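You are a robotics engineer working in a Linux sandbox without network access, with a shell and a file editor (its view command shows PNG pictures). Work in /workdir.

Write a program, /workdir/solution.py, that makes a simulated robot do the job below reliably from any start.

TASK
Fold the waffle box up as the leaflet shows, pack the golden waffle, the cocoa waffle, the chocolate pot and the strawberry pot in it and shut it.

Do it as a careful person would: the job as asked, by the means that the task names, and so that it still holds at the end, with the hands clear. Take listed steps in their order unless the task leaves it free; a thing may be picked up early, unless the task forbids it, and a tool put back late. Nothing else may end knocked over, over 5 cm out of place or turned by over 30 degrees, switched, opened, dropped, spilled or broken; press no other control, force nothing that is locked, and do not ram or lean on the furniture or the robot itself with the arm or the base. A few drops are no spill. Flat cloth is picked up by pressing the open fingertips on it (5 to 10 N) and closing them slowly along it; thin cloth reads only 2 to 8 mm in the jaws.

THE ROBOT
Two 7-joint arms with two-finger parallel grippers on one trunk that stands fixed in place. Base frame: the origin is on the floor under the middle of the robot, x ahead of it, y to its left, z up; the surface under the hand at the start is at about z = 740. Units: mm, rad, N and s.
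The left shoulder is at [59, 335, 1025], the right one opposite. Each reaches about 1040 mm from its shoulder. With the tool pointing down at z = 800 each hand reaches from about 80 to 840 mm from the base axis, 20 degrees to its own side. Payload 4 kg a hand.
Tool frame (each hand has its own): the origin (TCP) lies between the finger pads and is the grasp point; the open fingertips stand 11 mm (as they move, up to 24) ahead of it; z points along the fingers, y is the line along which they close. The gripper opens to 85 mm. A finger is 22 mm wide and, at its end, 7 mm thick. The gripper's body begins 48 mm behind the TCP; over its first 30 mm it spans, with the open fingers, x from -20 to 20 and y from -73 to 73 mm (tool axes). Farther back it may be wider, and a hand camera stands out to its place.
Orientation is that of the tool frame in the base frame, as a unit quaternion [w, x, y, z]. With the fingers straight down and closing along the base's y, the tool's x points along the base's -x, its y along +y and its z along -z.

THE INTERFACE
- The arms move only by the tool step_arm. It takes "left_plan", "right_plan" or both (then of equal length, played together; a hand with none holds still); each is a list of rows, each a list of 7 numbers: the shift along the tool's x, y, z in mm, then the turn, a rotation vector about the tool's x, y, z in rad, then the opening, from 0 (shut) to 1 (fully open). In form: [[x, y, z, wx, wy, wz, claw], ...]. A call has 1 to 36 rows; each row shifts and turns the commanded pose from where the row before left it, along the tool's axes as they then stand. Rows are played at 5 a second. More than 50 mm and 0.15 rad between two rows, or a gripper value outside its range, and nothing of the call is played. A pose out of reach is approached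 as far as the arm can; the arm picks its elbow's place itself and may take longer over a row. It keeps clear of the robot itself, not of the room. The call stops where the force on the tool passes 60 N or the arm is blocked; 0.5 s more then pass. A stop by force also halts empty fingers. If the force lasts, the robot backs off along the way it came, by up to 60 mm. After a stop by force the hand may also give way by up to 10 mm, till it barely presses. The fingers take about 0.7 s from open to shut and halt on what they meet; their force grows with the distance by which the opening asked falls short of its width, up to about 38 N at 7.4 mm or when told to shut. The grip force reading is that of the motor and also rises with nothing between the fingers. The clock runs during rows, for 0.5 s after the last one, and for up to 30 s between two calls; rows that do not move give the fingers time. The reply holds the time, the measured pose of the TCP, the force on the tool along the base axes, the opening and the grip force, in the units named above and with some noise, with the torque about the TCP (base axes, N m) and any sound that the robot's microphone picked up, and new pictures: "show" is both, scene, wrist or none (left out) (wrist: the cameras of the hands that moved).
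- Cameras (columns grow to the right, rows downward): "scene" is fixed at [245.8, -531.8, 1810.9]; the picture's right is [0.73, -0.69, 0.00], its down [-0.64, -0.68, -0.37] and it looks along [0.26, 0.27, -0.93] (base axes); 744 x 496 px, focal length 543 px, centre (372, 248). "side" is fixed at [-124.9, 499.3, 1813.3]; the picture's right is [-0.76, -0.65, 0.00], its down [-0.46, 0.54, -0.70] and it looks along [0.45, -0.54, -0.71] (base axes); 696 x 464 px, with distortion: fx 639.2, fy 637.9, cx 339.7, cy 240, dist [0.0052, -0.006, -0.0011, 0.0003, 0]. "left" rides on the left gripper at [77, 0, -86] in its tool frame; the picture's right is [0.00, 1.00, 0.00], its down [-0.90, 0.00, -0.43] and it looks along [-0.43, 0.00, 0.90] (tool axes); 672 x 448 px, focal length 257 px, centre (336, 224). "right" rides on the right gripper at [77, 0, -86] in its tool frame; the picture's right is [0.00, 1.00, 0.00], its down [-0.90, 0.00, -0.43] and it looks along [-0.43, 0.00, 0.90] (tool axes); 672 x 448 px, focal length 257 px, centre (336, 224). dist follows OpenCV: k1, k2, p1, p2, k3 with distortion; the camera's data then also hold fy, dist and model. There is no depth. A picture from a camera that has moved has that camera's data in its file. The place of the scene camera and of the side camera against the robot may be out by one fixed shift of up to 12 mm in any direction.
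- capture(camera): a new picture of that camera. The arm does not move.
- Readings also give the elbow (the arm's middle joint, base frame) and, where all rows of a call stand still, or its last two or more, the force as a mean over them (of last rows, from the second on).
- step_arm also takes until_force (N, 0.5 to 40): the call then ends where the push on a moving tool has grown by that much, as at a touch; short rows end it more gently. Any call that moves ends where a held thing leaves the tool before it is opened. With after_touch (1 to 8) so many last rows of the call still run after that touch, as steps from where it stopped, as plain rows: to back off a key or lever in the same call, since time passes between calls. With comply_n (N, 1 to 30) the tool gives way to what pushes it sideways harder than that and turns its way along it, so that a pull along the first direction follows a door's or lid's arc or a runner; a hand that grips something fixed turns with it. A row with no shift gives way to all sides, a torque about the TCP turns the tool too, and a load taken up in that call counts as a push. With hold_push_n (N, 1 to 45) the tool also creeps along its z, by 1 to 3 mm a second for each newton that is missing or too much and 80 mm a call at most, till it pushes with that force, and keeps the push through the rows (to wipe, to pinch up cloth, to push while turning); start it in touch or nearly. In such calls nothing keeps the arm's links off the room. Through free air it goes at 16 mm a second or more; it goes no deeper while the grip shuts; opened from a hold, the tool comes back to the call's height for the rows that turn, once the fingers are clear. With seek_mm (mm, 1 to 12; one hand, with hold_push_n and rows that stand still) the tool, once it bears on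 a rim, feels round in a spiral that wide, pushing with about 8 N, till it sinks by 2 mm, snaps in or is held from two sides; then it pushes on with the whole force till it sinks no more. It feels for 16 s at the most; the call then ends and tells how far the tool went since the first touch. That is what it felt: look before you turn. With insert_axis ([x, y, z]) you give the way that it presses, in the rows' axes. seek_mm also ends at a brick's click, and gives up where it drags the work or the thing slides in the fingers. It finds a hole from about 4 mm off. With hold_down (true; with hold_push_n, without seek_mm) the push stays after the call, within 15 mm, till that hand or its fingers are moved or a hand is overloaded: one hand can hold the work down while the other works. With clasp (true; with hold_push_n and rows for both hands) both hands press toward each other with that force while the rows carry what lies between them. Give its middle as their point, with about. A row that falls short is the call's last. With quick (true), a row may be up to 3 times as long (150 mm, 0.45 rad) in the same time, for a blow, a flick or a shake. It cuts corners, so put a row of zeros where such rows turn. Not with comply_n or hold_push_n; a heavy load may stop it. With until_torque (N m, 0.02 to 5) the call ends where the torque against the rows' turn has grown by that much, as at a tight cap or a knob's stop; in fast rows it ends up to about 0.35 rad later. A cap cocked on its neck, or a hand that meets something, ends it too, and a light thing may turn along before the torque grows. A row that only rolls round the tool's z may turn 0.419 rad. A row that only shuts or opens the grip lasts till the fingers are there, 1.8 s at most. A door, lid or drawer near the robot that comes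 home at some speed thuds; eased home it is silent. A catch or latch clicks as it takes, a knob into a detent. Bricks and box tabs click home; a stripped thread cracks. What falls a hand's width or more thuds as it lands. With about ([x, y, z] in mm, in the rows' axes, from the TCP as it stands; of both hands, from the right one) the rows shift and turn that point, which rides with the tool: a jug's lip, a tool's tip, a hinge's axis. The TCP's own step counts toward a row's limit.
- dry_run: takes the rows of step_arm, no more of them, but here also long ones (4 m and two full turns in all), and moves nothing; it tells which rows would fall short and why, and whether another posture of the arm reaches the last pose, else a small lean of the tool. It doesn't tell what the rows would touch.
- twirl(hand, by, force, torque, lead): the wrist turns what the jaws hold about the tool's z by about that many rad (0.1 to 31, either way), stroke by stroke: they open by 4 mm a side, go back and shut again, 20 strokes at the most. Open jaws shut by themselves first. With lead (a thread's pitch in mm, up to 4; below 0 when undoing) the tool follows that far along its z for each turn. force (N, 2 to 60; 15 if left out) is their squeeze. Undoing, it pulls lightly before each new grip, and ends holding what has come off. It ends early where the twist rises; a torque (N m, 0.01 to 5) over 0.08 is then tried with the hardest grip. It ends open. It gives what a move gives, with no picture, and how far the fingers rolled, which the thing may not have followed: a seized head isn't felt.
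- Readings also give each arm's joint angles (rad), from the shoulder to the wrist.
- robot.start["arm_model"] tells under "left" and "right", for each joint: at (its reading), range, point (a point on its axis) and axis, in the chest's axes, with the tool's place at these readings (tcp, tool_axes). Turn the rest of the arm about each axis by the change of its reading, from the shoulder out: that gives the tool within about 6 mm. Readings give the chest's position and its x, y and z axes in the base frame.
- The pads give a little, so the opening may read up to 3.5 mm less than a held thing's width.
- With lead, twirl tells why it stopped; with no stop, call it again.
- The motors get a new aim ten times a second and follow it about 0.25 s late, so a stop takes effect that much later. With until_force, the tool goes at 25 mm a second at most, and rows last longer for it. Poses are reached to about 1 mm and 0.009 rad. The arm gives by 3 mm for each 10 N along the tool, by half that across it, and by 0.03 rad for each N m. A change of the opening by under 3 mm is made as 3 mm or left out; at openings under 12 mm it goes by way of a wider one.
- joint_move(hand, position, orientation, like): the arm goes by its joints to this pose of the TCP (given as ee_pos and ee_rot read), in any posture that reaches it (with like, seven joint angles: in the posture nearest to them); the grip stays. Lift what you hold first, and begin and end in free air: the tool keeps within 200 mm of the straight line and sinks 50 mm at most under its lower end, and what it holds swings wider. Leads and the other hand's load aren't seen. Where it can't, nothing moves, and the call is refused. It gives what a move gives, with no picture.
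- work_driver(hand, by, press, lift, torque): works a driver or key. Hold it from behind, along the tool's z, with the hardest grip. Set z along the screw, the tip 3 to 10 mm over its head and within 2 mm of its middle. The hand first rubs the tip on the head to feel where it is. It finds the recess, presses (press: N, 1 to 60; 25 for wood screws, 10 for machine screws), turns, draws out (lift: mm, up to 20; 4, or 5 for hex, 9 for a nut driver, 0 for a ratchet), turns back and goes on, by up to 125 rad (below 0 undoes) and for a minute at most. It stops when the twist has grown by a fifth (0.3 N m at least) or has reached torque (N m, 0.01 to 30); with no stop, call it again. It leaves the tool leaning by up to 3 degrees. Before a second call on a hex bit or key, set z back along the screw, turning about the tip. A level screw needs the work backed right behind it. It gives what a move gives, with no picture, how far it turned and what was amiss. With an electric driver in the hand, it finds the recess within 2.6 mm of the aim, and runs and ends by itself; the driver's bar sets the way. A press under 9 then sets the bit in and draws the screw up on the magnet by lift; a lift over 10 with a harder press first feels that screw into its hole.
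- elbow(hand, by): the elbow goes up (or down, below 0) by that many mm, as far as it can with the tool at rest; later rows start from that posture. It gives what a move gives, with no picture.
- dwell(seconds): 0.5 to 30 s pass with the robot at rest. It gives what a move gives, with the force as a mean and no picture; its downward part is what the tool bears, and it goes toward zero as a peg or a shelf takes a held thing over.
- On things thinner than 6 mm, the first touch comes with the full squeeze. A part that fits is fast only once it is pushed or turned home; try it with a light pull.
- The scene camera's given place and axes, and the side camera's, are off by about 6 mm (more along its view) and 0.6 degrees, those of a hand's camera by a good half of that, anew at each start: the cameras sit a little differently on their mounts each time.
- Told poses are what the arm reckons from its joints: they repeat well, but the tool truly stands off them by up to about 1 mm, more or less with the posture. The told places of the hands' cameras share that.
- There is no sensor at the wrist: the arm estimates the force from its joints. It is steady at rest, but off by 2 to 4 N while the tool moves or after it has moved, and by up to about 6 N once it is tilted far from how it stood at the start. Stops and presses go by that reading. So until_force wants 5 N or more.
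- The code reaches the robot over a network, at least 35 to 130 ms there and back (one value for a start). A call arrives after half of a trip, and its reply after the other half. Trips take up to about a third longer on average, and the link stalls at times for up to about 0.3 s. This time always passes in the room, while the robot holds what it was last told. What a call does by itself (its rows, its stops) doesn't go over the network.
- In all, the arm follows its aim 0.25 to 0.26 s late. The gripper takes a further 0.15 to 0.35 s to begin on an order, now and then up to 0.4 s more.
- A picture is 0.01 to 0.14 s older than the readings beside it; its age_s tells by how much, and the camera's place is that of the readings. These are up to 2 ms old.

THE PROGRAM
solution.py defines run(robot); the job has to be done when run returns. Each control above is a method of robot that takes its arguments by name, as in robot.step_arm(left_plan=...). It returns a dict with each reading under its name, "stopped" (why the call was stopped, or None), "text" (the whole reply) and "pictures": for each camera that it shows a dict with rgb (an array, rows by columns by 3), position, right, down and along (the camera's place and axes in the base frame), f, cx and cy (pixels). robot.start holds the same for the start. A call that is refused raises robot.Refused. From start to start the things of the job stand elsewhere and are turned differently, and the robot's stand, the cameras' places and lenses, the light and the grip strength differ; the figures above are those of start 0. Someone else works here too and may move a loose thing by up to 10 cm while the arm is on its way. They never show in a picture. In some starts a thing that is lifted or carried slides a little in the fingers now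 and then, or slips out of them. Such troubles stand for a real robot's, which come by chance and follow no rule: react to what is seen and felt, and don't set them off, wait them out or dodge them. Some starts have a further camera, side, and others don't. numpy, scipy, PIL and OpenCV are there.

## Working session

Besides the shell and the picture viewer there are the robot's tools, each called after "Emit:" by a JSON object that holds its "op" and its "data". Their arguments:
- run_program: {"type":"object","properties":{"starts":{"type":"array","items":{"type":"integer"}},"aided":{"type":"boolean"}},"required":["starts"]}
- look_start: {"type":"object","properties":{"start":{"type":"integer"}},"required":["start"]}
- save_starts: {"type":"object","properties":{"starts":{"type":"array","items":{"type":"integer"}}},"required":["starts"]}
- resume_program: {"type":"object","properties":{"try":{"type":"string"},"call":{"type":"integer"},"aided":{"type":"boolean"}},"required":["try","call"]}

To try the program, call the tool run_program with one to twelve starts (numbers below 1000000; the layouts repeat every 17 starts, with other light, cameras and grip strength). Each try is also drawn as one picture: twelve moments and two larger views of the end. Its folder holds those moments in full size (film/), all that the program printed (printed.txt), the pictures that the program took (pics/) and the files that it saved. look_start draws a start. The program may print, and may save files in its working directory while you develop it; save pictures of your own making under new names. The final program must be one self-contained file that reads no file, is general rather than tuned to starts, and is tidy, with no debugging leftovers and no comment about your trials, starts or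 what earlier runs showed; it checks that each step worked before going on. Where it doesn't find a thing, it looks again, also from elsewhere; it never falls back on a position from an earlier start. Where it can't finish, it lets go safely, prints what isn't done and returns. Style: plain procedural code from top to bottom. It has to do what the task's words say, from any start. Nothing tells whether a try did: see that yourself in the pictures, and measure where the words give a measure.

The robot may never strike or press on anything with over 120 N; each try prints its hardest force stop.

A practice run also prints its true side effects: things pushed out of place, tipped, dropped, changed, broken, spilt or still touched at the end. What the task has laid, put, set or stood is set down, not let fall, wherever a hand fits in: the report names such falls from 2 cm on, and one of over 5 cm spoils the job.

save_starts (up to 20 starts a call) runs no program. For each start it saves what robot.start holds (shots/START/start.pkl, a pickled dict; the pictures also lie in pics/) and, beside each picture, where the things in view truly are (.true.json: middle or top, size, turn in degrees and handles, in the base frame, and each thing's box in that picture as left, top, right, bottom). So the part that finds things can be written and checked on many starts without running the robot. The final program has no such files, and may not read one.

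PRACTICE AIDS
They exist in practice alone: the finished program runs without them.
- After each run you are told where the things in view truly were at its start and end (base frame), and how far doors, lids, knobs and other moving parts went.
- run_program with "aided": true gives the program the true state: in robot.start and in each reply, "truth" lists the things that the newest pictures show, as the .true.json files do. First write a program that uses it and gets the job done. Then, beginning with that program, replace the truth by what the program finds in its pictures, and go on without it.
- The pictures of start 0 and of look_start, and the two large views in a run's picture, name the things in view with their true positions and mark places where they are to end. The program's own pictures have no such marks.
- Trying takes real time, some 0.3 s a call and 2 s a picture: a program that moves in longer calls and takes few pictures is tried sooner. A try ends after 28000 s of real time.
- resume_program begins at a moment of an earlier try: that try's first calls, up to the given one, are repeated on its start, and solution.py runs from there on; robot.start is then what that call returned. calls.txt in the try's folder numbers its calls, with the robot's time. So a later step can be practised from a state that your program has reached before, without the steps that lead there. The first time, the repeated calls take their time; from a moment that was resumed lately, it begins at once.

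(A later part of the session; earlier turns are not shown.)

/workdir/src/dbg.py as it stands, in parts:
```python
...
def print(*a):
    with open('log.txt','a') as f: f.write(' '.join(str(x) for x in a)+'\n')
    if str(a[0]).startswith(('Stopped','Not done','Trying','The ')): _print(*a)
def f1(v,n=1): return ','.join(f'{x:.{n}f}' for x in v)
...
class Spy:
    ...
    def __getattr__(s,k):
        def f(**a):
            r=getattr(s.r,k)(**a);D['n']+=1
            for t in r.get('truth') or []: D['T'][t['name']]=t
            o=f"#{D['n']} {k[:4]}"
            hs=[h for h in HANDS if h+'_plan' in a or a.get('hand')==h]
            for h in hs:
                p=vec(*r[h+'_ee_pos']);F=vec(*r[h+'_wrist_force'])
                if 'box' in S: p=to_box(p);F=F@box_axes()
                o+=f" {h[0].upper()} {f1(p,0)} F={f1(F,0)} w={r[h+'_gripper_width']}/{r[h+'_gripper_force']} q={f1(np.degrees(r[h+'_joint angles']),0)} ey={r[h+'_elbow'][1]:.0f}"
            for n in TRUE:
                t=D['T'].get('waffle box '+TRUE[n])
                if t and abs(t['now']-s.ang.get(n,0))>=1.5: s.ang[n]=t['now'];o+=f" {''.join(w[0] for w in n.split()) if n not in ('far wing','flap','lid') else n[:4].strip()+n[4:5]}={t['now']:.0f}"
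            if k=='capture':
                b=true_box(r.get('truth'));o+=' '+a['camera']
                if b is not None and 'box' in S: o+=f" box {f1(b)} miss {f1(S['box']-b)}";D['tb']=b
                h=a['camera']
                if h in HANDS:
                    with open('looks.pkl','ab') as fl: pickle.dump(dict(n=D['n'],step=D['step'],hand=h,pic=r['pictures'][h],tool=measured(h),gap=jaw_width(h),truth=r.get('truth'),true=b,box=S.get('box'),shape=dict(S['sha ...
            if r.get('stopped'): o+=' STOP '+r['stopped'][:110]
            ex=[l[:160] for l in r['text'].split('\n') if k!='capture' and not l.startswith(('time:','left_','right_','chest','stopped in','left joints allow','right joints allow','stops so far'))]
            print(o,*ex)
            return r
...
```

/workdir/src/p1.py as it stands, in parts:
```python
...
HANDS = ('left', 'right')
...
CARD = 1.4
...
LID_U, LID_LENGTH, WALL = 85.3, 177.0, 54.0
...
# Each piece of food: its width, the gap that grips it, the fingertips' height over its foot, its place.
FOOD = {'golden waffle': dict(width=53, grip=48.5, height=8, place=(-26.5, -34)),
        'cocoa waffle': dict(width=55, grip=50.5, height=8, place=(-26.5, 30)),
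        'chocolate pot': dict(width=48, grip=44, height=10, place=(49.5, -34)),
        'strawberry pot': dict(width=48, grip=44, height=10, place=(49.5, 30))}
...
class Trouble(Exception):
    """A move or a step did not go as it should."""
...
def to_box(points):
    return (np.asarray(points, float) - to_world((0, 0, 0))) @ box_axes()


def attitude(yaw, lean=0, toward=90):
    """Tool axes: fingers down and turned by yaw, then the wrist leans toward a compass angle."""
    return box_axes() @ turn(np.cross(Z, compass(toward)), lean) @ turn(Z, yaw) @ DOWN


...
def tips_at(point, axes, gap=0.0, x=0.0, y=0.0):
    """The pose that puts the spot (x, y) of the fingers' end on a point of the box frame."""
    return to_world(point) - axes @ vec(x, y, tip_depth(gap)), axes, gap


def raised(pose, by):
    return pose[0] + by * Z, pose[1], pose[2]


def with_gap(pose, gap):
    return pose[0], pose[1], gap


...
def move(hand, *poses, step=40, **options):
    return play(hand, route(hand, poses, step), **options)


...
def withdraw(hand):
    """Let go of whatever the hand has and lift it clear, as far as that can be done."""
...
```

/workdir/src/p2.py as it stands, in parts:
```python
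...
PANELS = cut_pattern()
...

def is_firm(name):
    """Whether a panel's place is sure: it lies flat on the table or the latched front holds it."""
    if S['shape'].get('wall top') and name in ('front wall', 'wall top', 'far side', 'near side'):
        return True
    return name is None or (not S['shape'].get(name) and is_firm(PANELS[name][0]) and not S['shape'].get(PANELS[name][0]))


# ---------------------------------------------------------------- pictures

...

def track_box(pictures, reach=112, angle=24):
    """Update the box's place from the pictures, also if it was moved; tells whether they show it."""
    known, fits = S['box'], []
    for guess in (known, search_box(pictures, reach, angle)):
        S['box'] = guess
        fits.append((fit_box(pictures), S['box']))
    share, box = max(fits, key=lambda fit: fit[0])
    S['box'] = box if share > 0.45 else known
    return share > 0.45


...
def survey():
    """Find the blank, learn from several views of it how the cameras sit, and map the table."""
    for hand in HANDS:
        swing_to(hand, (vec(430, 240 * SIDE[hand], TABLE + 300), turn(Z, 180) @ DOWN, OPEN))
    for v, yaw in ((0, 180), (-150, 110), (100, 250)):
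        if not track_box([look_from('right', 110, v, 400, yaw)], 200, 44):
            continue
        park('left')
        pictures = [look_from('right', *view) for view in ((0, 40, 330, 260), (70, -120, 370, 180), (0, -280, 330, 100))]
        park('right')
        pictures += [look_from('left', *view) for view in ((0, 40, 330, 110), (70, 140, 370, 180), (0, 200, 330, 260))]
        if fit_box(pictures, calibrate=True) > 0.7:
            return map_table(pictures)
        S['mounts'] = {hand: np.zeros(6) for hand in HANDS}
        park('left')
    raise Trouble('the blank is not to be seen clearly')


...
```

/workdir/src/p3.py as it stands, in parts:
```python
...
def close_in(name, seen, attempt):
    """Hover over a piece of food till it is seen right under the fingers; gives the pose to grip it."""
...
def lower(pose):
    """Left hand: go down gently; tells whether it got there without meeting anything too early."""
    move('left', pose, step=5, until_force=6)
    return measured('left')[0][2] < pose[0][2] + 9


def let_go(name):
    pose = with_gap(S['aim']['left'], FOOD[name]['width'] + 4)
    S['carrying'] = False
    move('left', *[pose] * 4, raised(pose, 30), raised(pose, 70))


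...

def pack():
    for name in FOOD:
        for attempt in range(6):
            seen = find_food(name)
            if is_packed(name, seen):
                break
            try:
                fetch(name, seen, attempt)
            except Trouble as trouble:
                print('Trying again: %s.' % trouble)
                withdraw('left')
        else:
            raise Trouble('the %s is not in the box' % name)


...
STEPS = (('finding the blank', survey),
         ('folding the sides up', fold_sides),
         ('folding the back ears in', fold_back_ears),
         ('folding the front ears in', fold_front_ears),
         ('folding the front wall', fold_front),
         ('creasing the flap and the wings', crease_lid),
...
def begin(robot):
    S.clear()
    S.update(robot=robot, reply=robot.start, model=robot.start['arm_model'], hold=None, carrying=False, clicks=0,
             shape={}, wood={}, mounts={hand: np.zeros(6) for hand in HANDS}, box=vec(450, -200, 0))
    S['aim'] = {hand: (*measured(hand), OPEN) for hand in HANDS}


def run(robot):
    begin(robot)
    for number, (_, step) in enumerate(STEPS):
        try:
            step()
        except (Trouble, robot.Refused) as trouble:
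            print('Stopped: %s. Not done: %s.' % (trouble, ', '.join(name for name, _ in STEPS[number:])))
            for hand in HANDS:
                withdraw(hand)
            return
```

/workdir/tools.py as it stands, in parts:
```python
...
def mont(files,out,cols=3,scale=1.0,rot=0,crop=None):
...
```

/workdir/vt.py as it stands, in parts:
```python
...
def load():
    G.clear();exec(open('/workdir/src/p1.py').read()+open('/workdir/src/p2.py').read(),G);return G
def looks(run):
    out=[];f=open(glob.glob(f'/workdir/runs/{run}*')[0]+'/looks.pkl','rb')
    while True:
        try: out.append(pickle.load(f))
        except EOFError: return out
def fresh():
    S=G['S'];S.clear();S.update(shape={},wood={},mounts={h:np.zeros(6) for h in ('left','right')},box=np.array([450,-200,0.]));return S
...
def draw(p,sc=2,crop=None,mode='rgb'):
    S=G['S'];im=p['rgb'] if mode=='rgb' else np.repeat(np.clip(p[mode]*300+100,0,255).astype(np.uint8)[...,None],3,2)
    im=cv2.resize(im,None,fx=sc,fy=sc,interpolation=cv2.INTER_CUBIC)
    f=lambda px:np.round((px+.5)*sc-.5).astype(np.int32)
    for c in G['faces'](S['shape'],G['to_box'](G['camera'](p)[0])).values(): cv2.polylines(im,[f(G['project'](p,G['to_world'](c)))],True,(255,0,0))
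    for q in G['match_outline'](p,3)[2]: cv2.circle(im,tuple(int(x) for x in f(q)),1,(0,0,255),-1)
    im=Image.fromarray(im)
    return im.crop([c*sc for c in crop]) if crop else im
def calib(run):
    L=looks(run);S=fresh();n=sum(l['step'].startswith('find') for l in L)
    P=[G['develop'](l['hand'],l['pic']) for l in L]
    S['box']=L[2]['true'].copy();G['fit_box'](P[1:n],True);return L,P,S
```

```bash
cd /workdir && cat > lp <<'E'
#!/bin/bash
# ./lp RUN FROM TO : log between steps
d=$(ls -d /workdir/runs/$1*|head -1); awk -v a="$2" -v b="$3" '/^== /{on=($2>=a && $2<=b)} on' $d/log.txt | sed 's/ q=[-0-9,]*//; s/ ey=[-0-9]*//; s/ box [-0-9.,]* miss.*//; s/ step / /' | cut -c1-${4:-200}
E
chmod +x lp; ./lp 059_start104 7 7; ./lp 059_start111 7 7 | sed -n '28,100p'
```

```text
== 7 call 171 t 412.2
#172 L 0,58,243 F=0,-1,-0 w=85.3/0.0
#173 capt left
  > track_box True box 473.4,-132.6,-0.3 MISS -0.2,1.1,-0.0
  > see_food golden waffle 612.5,136.3 yaw 78 MISS -9.5,5.3
#174 L 138,270,88 F=-0,-1,-0 w=67.2/0.1
#175 capt left
  > see_food golden waffle 622.9,132.0 yaw 91 MISS 0.9,1.0
#176 L 149,266,88 F=-1,-3,-2 w=67.2/0.0
#177 capt left
  > see_food golden waffle 622.4,132.0 yaw 92 MISS 0.4,1.0
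#178 L 149,266,62 F=-0,-1,-3 w=67.2/0.1
#179 L 149,266,34 F=2,0,-3 w=67.2/0.0
#180 L 148,266,34 F=3,-1,-1 w=48.9/1.9
#181 L 148,266,101 F=1,-2,-2 w=48.9/1.2
#182 L -26,-33,101 F=0,-2,-1 w=48.9/1.1 bw=28
#183 capt left
  > see_food golden waffle None
Trying again: the golden waffle is not in the fingers.
#184 L -26,-33,149 F=5,-3,-1 w=58.8/0.1
#185 L 1,58,243 F=4,-1,-1 w=85.3/0.0
#186 capt left
  > track_box True box 473.6,-132.6,-0.4 MISS -0.1,1.1,-0.1
  > see_food golden waffle 448.8,-162.4 yaw 1 MISS -0.2,0.6
#187 L 0,58,243 F=4,-2,-1 w=85.3/0.0
#188 capt left
  > track_box True box 473.6,-132.6,-0.3 MISS -0.0,1.1,-0.1
  > see_food cocoa waffle 533.8,135.5 yaw 82 MISS -1.2,-1.5
#189 L 59,270,88 F=-0,-2,0 w=69.2/0.1
#190 capt left
  > see_food cocoa waffle 534.7,137.4 yaw 82 MISS -0.3,0.4
#191 L 60,271,60 F=1,0,0 w=69.2/0.1
#192 L 60,272,33 F=0,-2,-0 w=69.2/0.1
#193 L 60,272,33 F=0,-2,1 w=50.8/1.4
#194 L 60,271,101 F=-0,-1,0 w=50.8/1.4
#195 L -26,31,101 F=0,-2,-3 w=50.8/1.6
#196 capt left
  > see_food cocoa waffle 443.5,-98.8 yaw 164 MISS -7.5,3.2
#197 L -22,31,59 F=-0,-2,2 w=50.8/1.5
#198 L -21,31,30 F=0,-1,1 w=50.8/2.4 STOP stopped in row 6 (left hand): the held thing left the tool; the commanded pose is now the measured one
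Trying again: the food slipped from the fingers.
#199 L -22,31,148 F=1,-2,-0 w=60.8/0.0
#200 L -1,57,243 F=1,-1,-2 w=85.3/0.0
#201 capt left
  > track_box True box 473.4,-130.8,-0.5 MISS 0.1,1.2,0.1
  > see_food cocoa waffle 455.3,-99.3 yaw 179 MISS 0.3,0.7
#202 L -1,57,243 F=1,-2,-2 w=85.3/0.1
#203 capt left
  > track_box True box 473.3,-130.8,-0.5 MISS 0.1,1.2,0.1
  > see_food chocolate pot 453.0,181.0 yaw 0 MISS 1.0,-3.0
#204 L -23,312,90 F=0,-3,-0 w=62.4/0.1
#205 capt left
  > see_food chocolate pot 452.0,184.0 yaw 0 MISS 0.0,0.0
#206 L -25,314,63 F=-0,-3,2 w=62.4/0.0
#207 L -24,315,35 F=1,-0,-1 w=62.4/0.1
#208 L -24,315,36 F=1,-0,-1 w=47.6/17.7
#209 L -24,315,103 F=2,-4,-1 w=47.6/17.6
#210 L 49,-34,104 F=1,-2,-0 w=47.6/18.2
#211 capt left
  > see_food chocolate pot 524.0,-165.0 yaw 0 MISS 1.0,0.0
#212 L 47,-34,60 F=-0,-3,-1 w=47.6/18.0
#213 L 48,-34,33 F=0,-2,0 w=47.6/17.8
#214 L 47,-33,103 F=0,-2,-1 w=52.4/0.2
#215 L -0,57,243 F=-3,-0,0 w=85.3/0.0
#216 capt left
  > track_box True box 473.2,-130.8,-0.4 MISS -0.1,1.2,0.1
  > see_food chocolate pot 521.0,-163.0 yaw 0 MISS -1.0,2.0
#217 L -0,57,243 F=-3,-0,0 w=85.3/0.2
#218 capt left
  > track_box True box 473.3,-130.7,-0.5 MISS 0.0,1.3,0.1
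  > see_food strawberry pot 447.0,99.0 yaw 0 MISS 0.0,-1.0
#219 L -29,230,90 F=1,-2,-1 w=62.4/0.1
#220 capt left
  > see_food strawberry pot None
Trying again: the strawberry pot is not under the fingers.
#221 L -29,230,150 F=1,-1,-2 w=72.4/0.1
#222 L -1,58,244 F=1,-2,1 w=85.3/0.1
#223 capt left
  > track_box True box 473.3,-130.8,-0.3 MISS 0.0,1.2,0.3
  > see_food strawberry pot 534.0,115.0 yaw 0 MISS -1.0,-2.0
#224 L 59,246,91 F=1,-3,1 w=62.4/0.0
#225 capt left
  > see_food strawberry pot 533.0,116.0 yaw 0 MISS -2.0,-1.0
#226 L 58,247,64 F=0,-1,1 w=62.4/0.1
#227 L 58,248,35 F=-1,-2,-0 w=62.4/0.0
#228 L 59,247,35 F=-1,-2,0 w=47.2/17.9
#229 L 58,247,104 F=-0,0,-1 w=47.2/18.4
#230 L 49,31,104 F=1,-1,0 w=47.2/18.4
#231 capt left
  > see_food strawberry pot 523.0,-100.0 yaw 0 MISS 1.0,0.0
#232 L 49,30,60 F=0,-3,0 w=47.2/18.6
#233 L 49,30,33 F=2,-1,-1 w=47.2/18.2
#234 L 49,30,102 F=1,-4,-1 w=51.9/0.0
#235 L -1,57,244 F=-2,-2,0 w=85.3/0.0
#236 capt left
  > track_box True box 473.2,-130.6,-0.4 MISS -0.0,1.4,0.2
  > see_food strawberry pot 521.0,-101.0 yaw 0 MISS -1.0,0.0
#190 capt left
  > track_box True box 415.8,-102.6,5.6 MISS -1.2,1.3,-0.2
  > see_food cocoa waffle 443.8,247.0 yaw 84 MISS -0.2,-2.0
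#191 L 62,344,89 F=0,1,1 w=69.2/0.1 head pan, tilt: [0.19, 1.07]
#192 capt left
  > see_food cocoa waffle 444.8,249.6 yaw 84 MISS 0.8,0.6
#193 L 63,347,62 F=-2,0,2 w=69.2/0.1 head pan, tilt: [0.19, 1.07]
#194 L 63,347,34 F=-2,1,3 w=69.2/0.0 head pan, tilt: [0.19, 1.07]
#195 L 62,347,34 F=-2,1,4 w=51.2/2.2 head pan, tilt: [0.19, 1.07]
#196 L 62,347,102 F=-2,0,-0 w=50.7/1.1 head pan, tilt: [0.19, 1.07]
#197 L -27,30,102 F=-2,-1,1 w=50.7/1.1 head pan, tilt: [0.19, 1.07]
#198 capt left
  > see_food cocoa waffle 384.6,-75.8 yaw 180 MISS -1.4,0.2
#199 L -25,29,59 F=-2,2,-1 w=50.7/1.4 head pan, tilt: [0.19, 1.07]
#200 L -25,29,32 F=-1,1,4 w=51.2/2.1 STOP stopped in row 6 (left hand): the held thing left the tool; the commanded pose is now the measured one head pan, tilt: [0.19, 1.07]
Trying again: the food slipped from the fingers.
#201 L -25,30,150 F=-1,0,2 w=60.8/0.0 head pan, tilt: [0.19, 1.07]
#202 L 0,57,243 F=-0,-0,1 w=84.8/0.1 head pan, tilt: [0.19, 1.07]
#203 capt left
  > track_box True box 415.8,-102.8,5.6 MISS -1.3,1.1,-0.2
  > see_food cocoa waffle 388.2,-75.3 yaw 5 MISS 0.2,0.7
#204 L 0,57,244 F=-0,-0,1 w=84.8/0.1 head pan, tilt: [0.19, 1.07]
#205 capt left
  > track_box True box 415.8,-102.7,5.7 MISS -1.3,1.2,-0.1
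  > see_food chocolate pot 362.0,294.0 yaw 0 MISS 1.0,0.0
#206 L -15,400,91 F=-2,-1,2 w=61.9/0.0 head pan, tilt: [0.19, 1.07]
#207 capt left
  > see_food chocolate pot 361.0,294.0 yaw 0 MISS 0.0,0.0
#208 L -16,400,64 F=-2,-0,2 w=61.9/0.0 head pan, tilt: [0.19, 1.07]
#209 L -15,400,36 F=-2,1,0 w=61.9/0.0 head pan, tilt: [0.19, 1.07]
#210 L -15,400,36 F=-2,1,0 w=47.6/16.2 head pan, tilt: [0.19, 1.07]
#211 L -15,400,104 F=-1,0,1 w=47.6/16.1 head pan, tilt: [0.19, 1.07]
#212 L 49,-34,104 F=-1,1,0 w=47.6/16.0 head pan, tilt: [0.19, 1.07]
#213 capt left
  > see_food chocolate pot None
Trying again: the chocolate pot is not in the fingers.
#214 L 49,-34,149 F=-1,-0,-0 w=54.3/0.1 head pan, tilt: [0.19, 1.07]
#215 L 0,57,243 F=-2,-1,0 w=85.3/0.1 head pan, tilt: [0.19, 1.07]
#216 capt left
  > track_box True box 415.3,-102.6,5.5 MISS -1.8,1.3,-0.3
  > see_food chocolate pot 466.0,-131.0 yaw 0 MISS -2.0,1.0
#217 L 0,57,243 F=-2,-1,0 w=85.3/0.1 head pan, tilt: [0.19, 1.07]
#218 capt left
  > track_box True box 415.4,-102.5,5.5 MISS -1.7,1.4,-0.3
  > see_food strawberry pot 358.0,209.0 yaw 0 MISS 0.0,-1.0
#219 L -26,316,90 F=-1,2,-1 w=62.4/0.0 head pan, tilt: [0.19, 1.07]
#220 capt left
  > see_food strawberry pot 358.0,210.0 yaw 0 MISS 0.0,0.0
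#221 L -27,317,63 F=-1,-0,1 w=62.4/0.1 head pan, tilt: [0.19, 1.07]
#222 L -27,317,34 F=-2,-1,2 w=62.4/0.0 head pan, tilt: [0.19, 1.07]
#223 L -27,317,34 F=-2,-1,2 w=47.6/16.3 head pan, tilt: [0.19, 1.07]
#224 L -26,317,102 F=1,-1,1 w=47.6/16.2 head pan, tilt: [0.19, 1.07]
#225 L 49,30,103 F=-1,-0,1 w=47.6/16.4 head pan, tilt: [0.19, 1.07]
#226 capt left
  > see_food strawberry pot 463.0,-66.0 yaw 0 MISS 2.0,2.0
#227 L 48,30,61 F=-1,0,0 w=47.6/15.8 head pan, tilt: [0.19, 1.07]
#228 L 49,30,32 F=0,0,2 w=47.6/15.7 head pan, tilt: [0.19, 1.07]
#229 L 48,30,103 F=2,2,1 w=52.5/0.0 head pan, tilt: [0.19, 1.07]
#230 L 0,57,243 F=-2,-0,1 w=85.3/0.0 head pan, tilt: [0.19, 1.07]
#231 capt left
  > track_box True box 415.3,-103.0,5.6 MISS -1.8,0.9,-0.1
  > see_food strawberry pot 458.0,-68.0 yaw 0 MISS -3.0,0.0
```

```bash
cd /workdir
cat > t8.py <<'E'
from vt import *
G=load()
ims=[]
for run,ns in (('059_start104',(183,196,211,231)),('059_start111',(198,213,226,231))):
    L=looks(run)
    ims+=[Image.fromarray(l['pic']['rgb']) for l in L if l['n'] in ns]
mont(ims,'v/a.png',4,0.6)
E
python3 t8.py; grep -n "head pan" runs/059_start111/log.txt | head -2 | cut -c1-200; grep -n "head pan" runs/059_start111/log.txt | tail -1 | cut -c1-200; sed -i "s/'stops so far'/'stops so far','head pan'/" src/dbg.py
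```

```text
2:#1 join L -20,440,300 F=-2,1,2 w=85.3/0.1 q=-2,12,-19,95,4,74,-18 ey=338 head pan, tilt: [0.19, 1.07]
3:#2 join R -20,-40,300 F=1,1,-2 w=85.3/0.0 q=-3,12,-20,95,4,74,-18 ey=-340 head pan, tilt: [0.19, 1.07]
311:#248 step R -33,-329,270 F=2,1,-1 w=85.3/0.1 q=5,11,25,102,-5,68,22 ey=-329 head pan, tilt: [0.19, 1.07]
```

View /workdir/v/a.png

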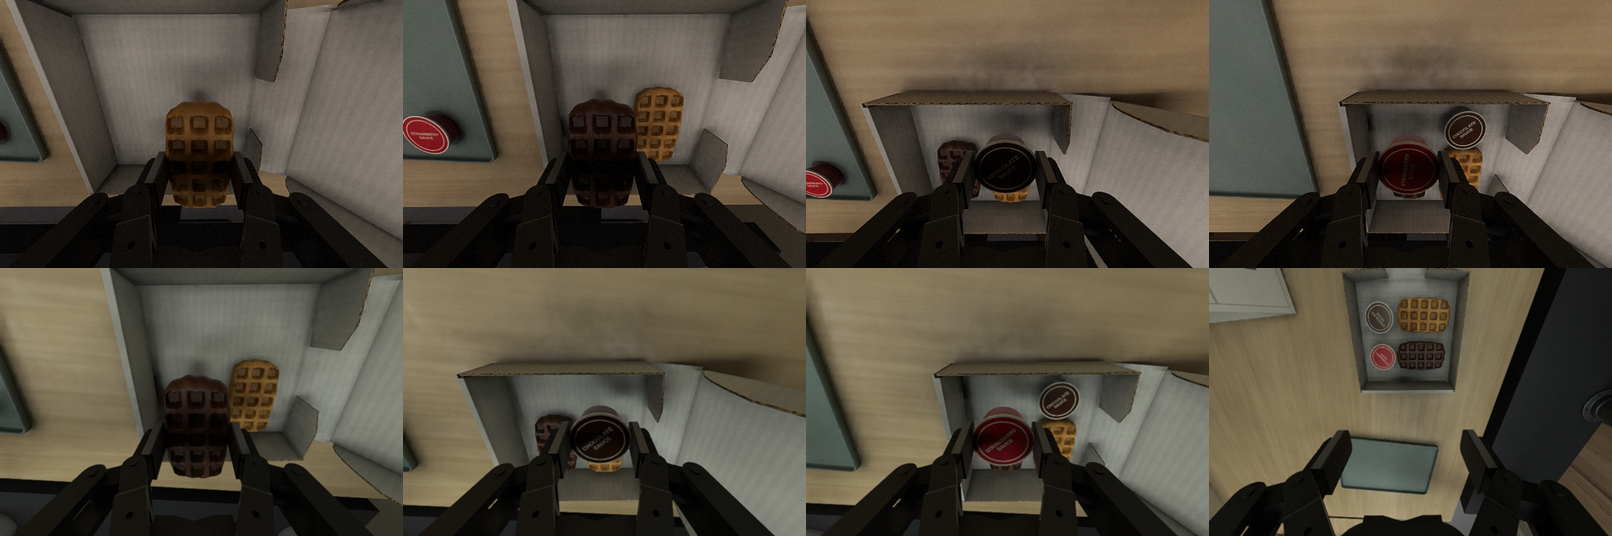

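```bash
cd /workdir && for r in 059_start104 059_start111; do ./lp $r 0 6 | grep -E '^==|>|STOP|heard' | cut -c1-110; ./lp $r 8 8 | cut -c1-130; done
```

```text
== 0 call 0 t 0.0
  > track_box True box 489.9,-182.4,-28.0 MISS -2.3,0.8,0.6
== 1 call 18 t 44.6
  > track_box True box 492.7,-182.2,-28.4 MISS 0.5,1.0,0.2
  > panel_angle near side 87 true 83.5
  > best_place 486,-236,0 margin 24
  > track_box True box 491.7,-181.4,-28.6 MISS -0.1,2.0,0.1
  > best_place 486,-236,0 margin 24
  > track_box True box 484.1,-236.2,-0.0 MISS -0.5,2.4,0.3
  > best_place 484,-236,-0 margin 23
  > track_box True box 484.5,-237.8,-0.1 MISS -0.1,0.8,0.2
  > panel_angle far side 87 true 83.2
== 2 call 58 t 140.1
  > panel_angle near back ear 84 true 84.0
  > panel_angle far back ear 84 true 84.0
== 3 call 68 t 166.7
  > track_box True box 484.3,-236.4,-0.4 MISS -0.1,1.6,0.1
  > panel_angle near front ear 84 true 82.7
  > panel_angle far front ear 84 true 82.4
== 4 call 85 t 207.1
  > panel_angle inner wall 90 true 91.7
#107 L 21,88,26 F=-5,2,25 w=14.0/0.0 wt=87 iw=92 heard: click, click
== 5 call 109 t 270.4
  > best_place 474,-134,0 margin 23
  > track_box True box 482.5,-235.7,-0.4 MISS -1.7,1.3,0.2
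  > best_place 474,-134,0 margin 23
  > track_box True box 472.0,-133.7,0.3 MISS -2.2,1.9,0.4
  > best_place 472,-134,0 margin 22
  > track_box True box 471.6,-136.6,0.3 MISS -2.8,-0.8,0.5
  > panel_angle flap 75 true 72.9
  > panel_angle far wing 96 true 92.4
  > panel_angle near wing 96 true 92.0
== 6 call 152 t 368.2
  > track_box True box 472.0,-136.7,-0.5 MISS -2.2,-1.9,-0.0
  > panel_angle lid 32 true 26.4
== 8 call 236 t 521.8
#237 L -0,153,73 F=1,1,-1 w=0.0/22.9
#238 L -0,118,28 F=0,-1,0 w=0.0/21.8
#239 R -0,-256,58 F=-1,0,-1 w=0.0/22.0 lid=43
#240 R 1,-106,68 F=-1,-0,-1 w=0.0/21.0 fbe=89 nbe=89 bw=85
#241 R 0,-91,93 F=-1,1,1 w=0.0/21.1 lid=48
#242 R 1,-39,105 F=-0,-2,-1 w=0.0/20.6 bw=90 lid=67
#243 L -1,148,83 F=2,-1,0 w=0.0/22.3
#244 L -1,99,82 F=2,1,1 w=0.0/21.1 flap=97
#245 R 0,-35,92 F=1,-1,1 w=0.0/21.1 lid=79 flap=100
#246 L -1,146,121 F=-1,-2,-1 w=0.0/22.7 flap=96
#247 R 0,46,75 F=1,-2,5 w=0.0/21.3 lid=92 flap=89
#248 dwel
#249 R 0,47,99 F=0,2,-1 w=0.0/22.2
#250 L -36,330,270 F=1,-2,-0 w=85.3/0.0 ns=89
#251 R 93,-0,214 F=1,1,0 w=85.3/0.0
#252 capt right
  > panel_angle lid 90 true 92.0
#253 R -31,-331,270 F=-0,2,-1 w=85.3/0.1
== 0 call 0 t 0.0
  > track_box False box 450.0,-200.0,0.0 MISS 85.1,-125.0,-1.9
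  > track_box True box 368.8,-74.4,1.5 MISS 3.8,0.6,-0.4
== 1 call 20 t 45.0
  > track_box True box 363.8,-74.6,1.9 MISS -1.0,0.4,0.0
  > panel_angle far side 87 true 83.7
  > best_place 418,-104,6 margin 20
  > track_box True box 363.1,-72.6,1.8 MISS -1.5,1.6,0.2
  > best_place 418,-104,6 margin 20
  > track_box True box 418.1,-103.9,6.1 MISS -1.1,1.7,0.1
  > best_place 418,-104,6 margin 20
  > track_box True box 418.4,-104.0,6.1 MISS -0.8,1.6,0.1
  > panel_angle near side 87 true 83.4
== 2 call 60 t 130.6
  > track_box True box 418.1,-105.4,6.0 MISS -1.1,0.4,0.1
  > panel_angle near back ear 84 true 84.6
  > panel_angle far back ear 84 true 83.2
== 3 call 77 t 170.2
  > track_box True box 418.1,-104.5,5.9 MISS -0.9,1.1,-0.3
  > panel_angle near front ear 84 true 84.7
  > panel_angle far front ear 84 true 82.9
== 4 call 94 t 209.1
  > panel_angle inner wall 90 true 91.5
#116 L 22,89,26 F=-4,3,31 w=14.0/0.1 wt=88 iw=92 head pan, tilt: [0.19, 1.07] heard: click, click
== 5 call 118 t 267.2
  > best_place 418,-105,6 margin 19
  > track_box True box 416.4,-106.5,6.0 MISS -2.5,-1.4,0.3
  > panel_angle flap 75 true 73.0
  > panel_angle far wing 96 true 92.3
  > panel_angle near wing 96 true 92.4
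== 6 call 152 t 340.8
  > track_box True box 416.0,-106.6,5.6 MISS -2.0,-2.0,0.0
  > panel_angle lid 36 true 29.3
== 8 call 231 t 480.1
#232 L -0,153,73 F=-1,1,1 w=0.0/21.3 head pan, tilt: [0.19, 1.07]
#233 L 1,118,27 F=-0,1,1 w=0.0/21.3 head pan, tilt: [0.19, 1.07]
#234 R 0,-257,58 F=1,0,-1 w=0.0/22.2 head pan, tilt: [0.19, 1.07]
#235 R -0,-106,68 F=2,-1,-2 w=0.0/17.2 fbe=89 nbe=89 bw=87 lid=42 head pan, tilt: [0.19, 1.07]
#236 R -1,-92,92 F=-0,-1,-2 w=0.0/16.8 lid=47 head pan, tilt: [0.19, 1.07]
#237 R -1,-39,105 F=1,-0,-1 w=0.0/17.0 bw=90 lid=67 head pan, tilt: [0.19, 1.07]
#238 L 0,148,82 F=-2,0,0 w=0.0/20.9 head pan, tilt: [0.19, 1.07]
#239 L -0,98,82 F=-2,1,1 w=0.0/17.2 flap=98 head pan, tilt: [0.19, 1.07]
#240 R -1,-35,91 F=0,-1,1 w=0.0/17.1 lid=80 flap=101 head pan, tilt: [0.19, 1.07]
#241 L -0,146,120 F=-2,0,0 w=0.0/21.0 flap=96 head pan, tilt: [0.19, 1.07]
#242 R -1,46,76 F=2,-2,4 w=0.0/16.9 lid=92 flap=89 head pan, tilt: [0.19, 1.07]
#243 dwel ns=89 head pan, tilt: [0.19, 1.07]
#244 R -0,46,99 F=1,-0,-2 w=0.0/21.9 head pan, tilt: [0.19, 1.07]
#245 L 33,329,268 F=-2,-0,1 w=84.8/0.0 head pan, tilt: [0.19, 1.07]
#246 R 92,-1,214 F=1,0,-3 w=85.3/0.0 fs=89 head pan, tilt: [0.19, 1.07]
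#247 capt right
  > panel_angle lid 90 true 92.0
#248 R -33,-329,270 F=2,1,-1 w=85.3/0.1 head pan, tilt: [0.19, 1.07]
```

```bash
cd /workdir && cat > t8.py <<'E'
from vt import *
G=load()
ims=[]
L=looks('059_start111');S=fresh();p=G['develop']('right',L[0]['pic'])
g=G['search_box']([p],200,44);S['box']=g;print(g,G['fit_box']([p]),S['box'],L[0]['true']);ims.append(draw(p,1))
L,P,S=calib('059_start104')
for l,p in zip(L,P):
    if l['step'].startswith(('creas','rais')) and abs(G['to_box'](p['position'])[0]-60)<8:
        S['shape']=l['shape'];S['box']=l['true'].copy();sh=G['fit_box']([p]);print(l['n'],round(sh,2),S['box']-l['true']);S['box']=l['true'].copy();ims.append(draw(p,2,(130,0,560,290)))
mont(ims[1:],'v/a.png',2,0.9)
E
python3 t8.py
```

```text
[362. -72.   2.] 0.39855072463768115 [365.48 -71.05   1.66] [364.91 -74.98   1.89]Traceback (most recent call last):
  File "/workdir/t8.py", line 10, in <module>
    mont(ims[1:],'v/a.png',2,0.9)
    ~~~~^^^^^^^^^^^^^^^^^^^^^^^^^
  File "/workdir/tools.py", line 27, in mont
    W=max(i.width for i in ims);H=max(i.height for i in ims)
ValueError: max() iterable argument is empty
```

View /workdir/v/a.png

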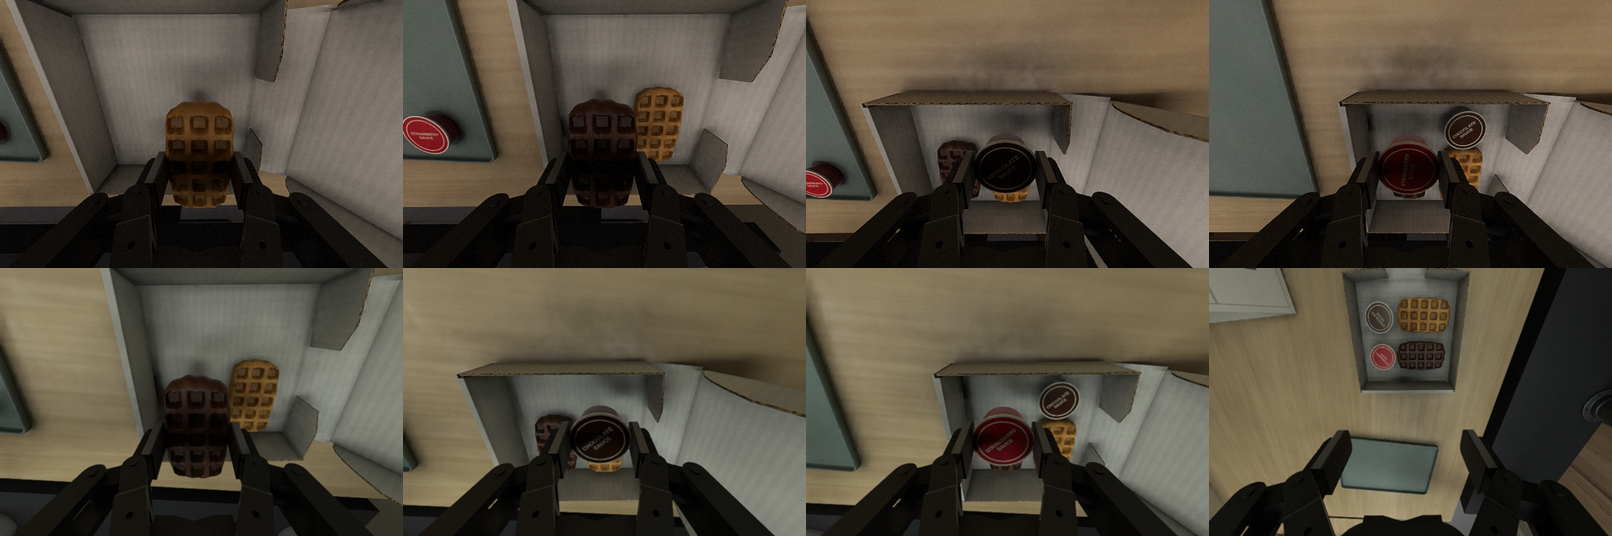

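```bash
cd /workdir && sed -i "s/and abs(G\['to_box'\](p\['position'\])\[0\]-60)<8/and p['position'][2]>1060 and abs(p['along'][0])>.3/" t8.py && python3 t8.py
```

```text
[362. -72.   2.] 0.39855072463768115 [365.48 -71.05   1.66] [364.91 -74.98   1.89]
113 0.81 [-1.7   1.3   0.22]
119 0.81 [-2.23  1.86  0.42]
125 0.83 [-2.81 -0.81  0.55]
159 0.59 [-2.24 -1.86 -0.01]
```

View /workdir/v/a.png

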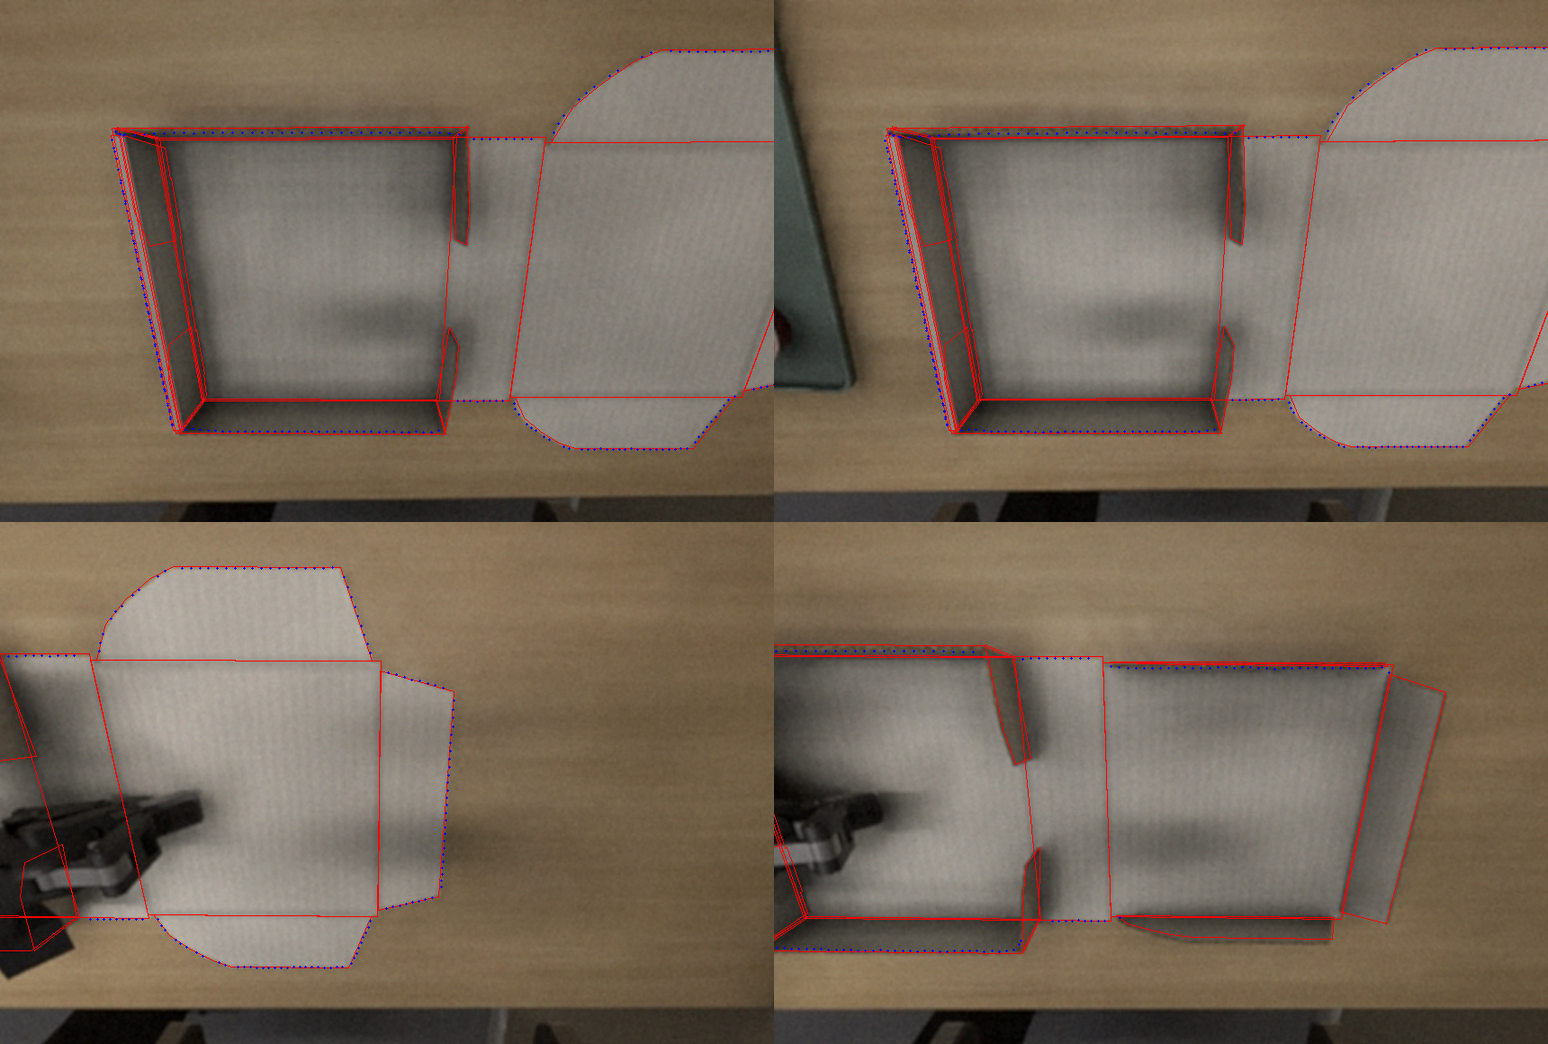

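```bash
cd /workdir && python3 - <<'E'
p=open('src/p2.py').read()
a=p.index('def is_firm(');b=p.index('# ---------------------------------------------------------------- pictures')
p=p[:a]+'''def lies_flat(name):
    return name is None or (not S['shape'].get(name) and lies_flat(PANELS[name][0]))


def is_firm(name):
    """Whether a panel's place is sure enough to tell from it where the box is."""
    latched = 'wall top' in S['shape'] and name in ('front wall', 'wall top', 'far side', 'near side')
    return latched or lies_flat('lid' if name == 'flap' else name)


'''+p[b:]
p=p.replace("def track_box(pictures, reach=112, angle=24):","def track_box(pictures, reach=112, angle=24, least=0.45):").replace("share > 0.45","share > least").replace("200, 44):","200, 44, 0.25):")
open('src/p2.py','w').write(p)
p=open('src/p1.py').read()
p=p.replace("grip=48.5","grip=46.5").replace("grip=50.5","grip=48.5")
open('src/p1.py','w').write(p)
p=open('src/p3.py').read()
a=p.index('def let_go(');b=p.index('def pack(')
p=p[:a]+'''def set_down(name, pose):
    """Left hand: lower the food till it stands and let go; where something is in the way, keep it."""
    move('left', raised(pose, 28), step=25)
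    S['carrying'] = False
    if not lower(pose):
        S['carrying'] = True
        return False
    pose = with_gap(S['aim']['left'], FOOD[name]['width'] + 4)
    move('left', *[pose] * 4, raised(pose, 30), raised(pose, 70))
    return True


def fetch(name, seen, attempt):
    """Left hand: pick up a piece of food, carry it low and set it down at its place in the box."""
    food = FOOD[name]
    pick = close_in(name, seen, attempt)
    move('left', raised(pick, 28))
    if not lower(pick):
        raise Trouble('the fingers do not fit round the %s' % name)
    pick = with_gap(pick, food['grip'])
    if move('left', *[pick] * 6)['left_gripper_force'] < 0.7:
        raise Trouble('the %s is not between the fingers' % name)

    def held_at(u, v, foot):
        return tips_at((u, v, foot + food['height']), attitude(180), food['grip'])
    u, v = food['place']
    if to_box(pick[0])[1] > 150:
        path = [raised(pick, 38), held_at(u, 150, 42), held_at(u, 135, WALL + 15), held_at(u, v, WALL + 15)]
    else:
        path = [raised(pick, WALL + 13), held_at(u, v, WALL + 15)]
    S['carrying'] = True
    move('left', raised(pick, 12), *path, step=25)
    if not set_down(name, held_at(u, v, CARD)):
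        move('left', *path[::-1], step=25)
        set_down(name, pick)


'''+p[b:]
a=p.index('def run(')
p=p[:a]+'''def run(robot):
    begin(robot)
    for number, (_, step) in enumerate(STEPS):
        for _ in range(2):
            try:
                step()
                break
            except (Trouble, robot.Refused) as trouble:
                print('Trouble: %s.' % trouble)
                for hand in sorted(HANDS, key=lambda hand: bool(S['hold']) and S['hold'][0] == hand):
                    withdraw(hand)
        else:
            print('Not done: %s.' % ', '.join(name for name, _ in STEPS[number:]))
            return
'''
p=p.replace("print('Trying again: %s.' % trouble)","print('Trouble: %s.' % trouble)")
open('src/p3.py','w').write(p)
d=open('src/dbg.py').read().replace("'Trying'","'Trouble'");open('src/dbg.py','w').write(d)
E
./b v
```

```text
(no output)
```

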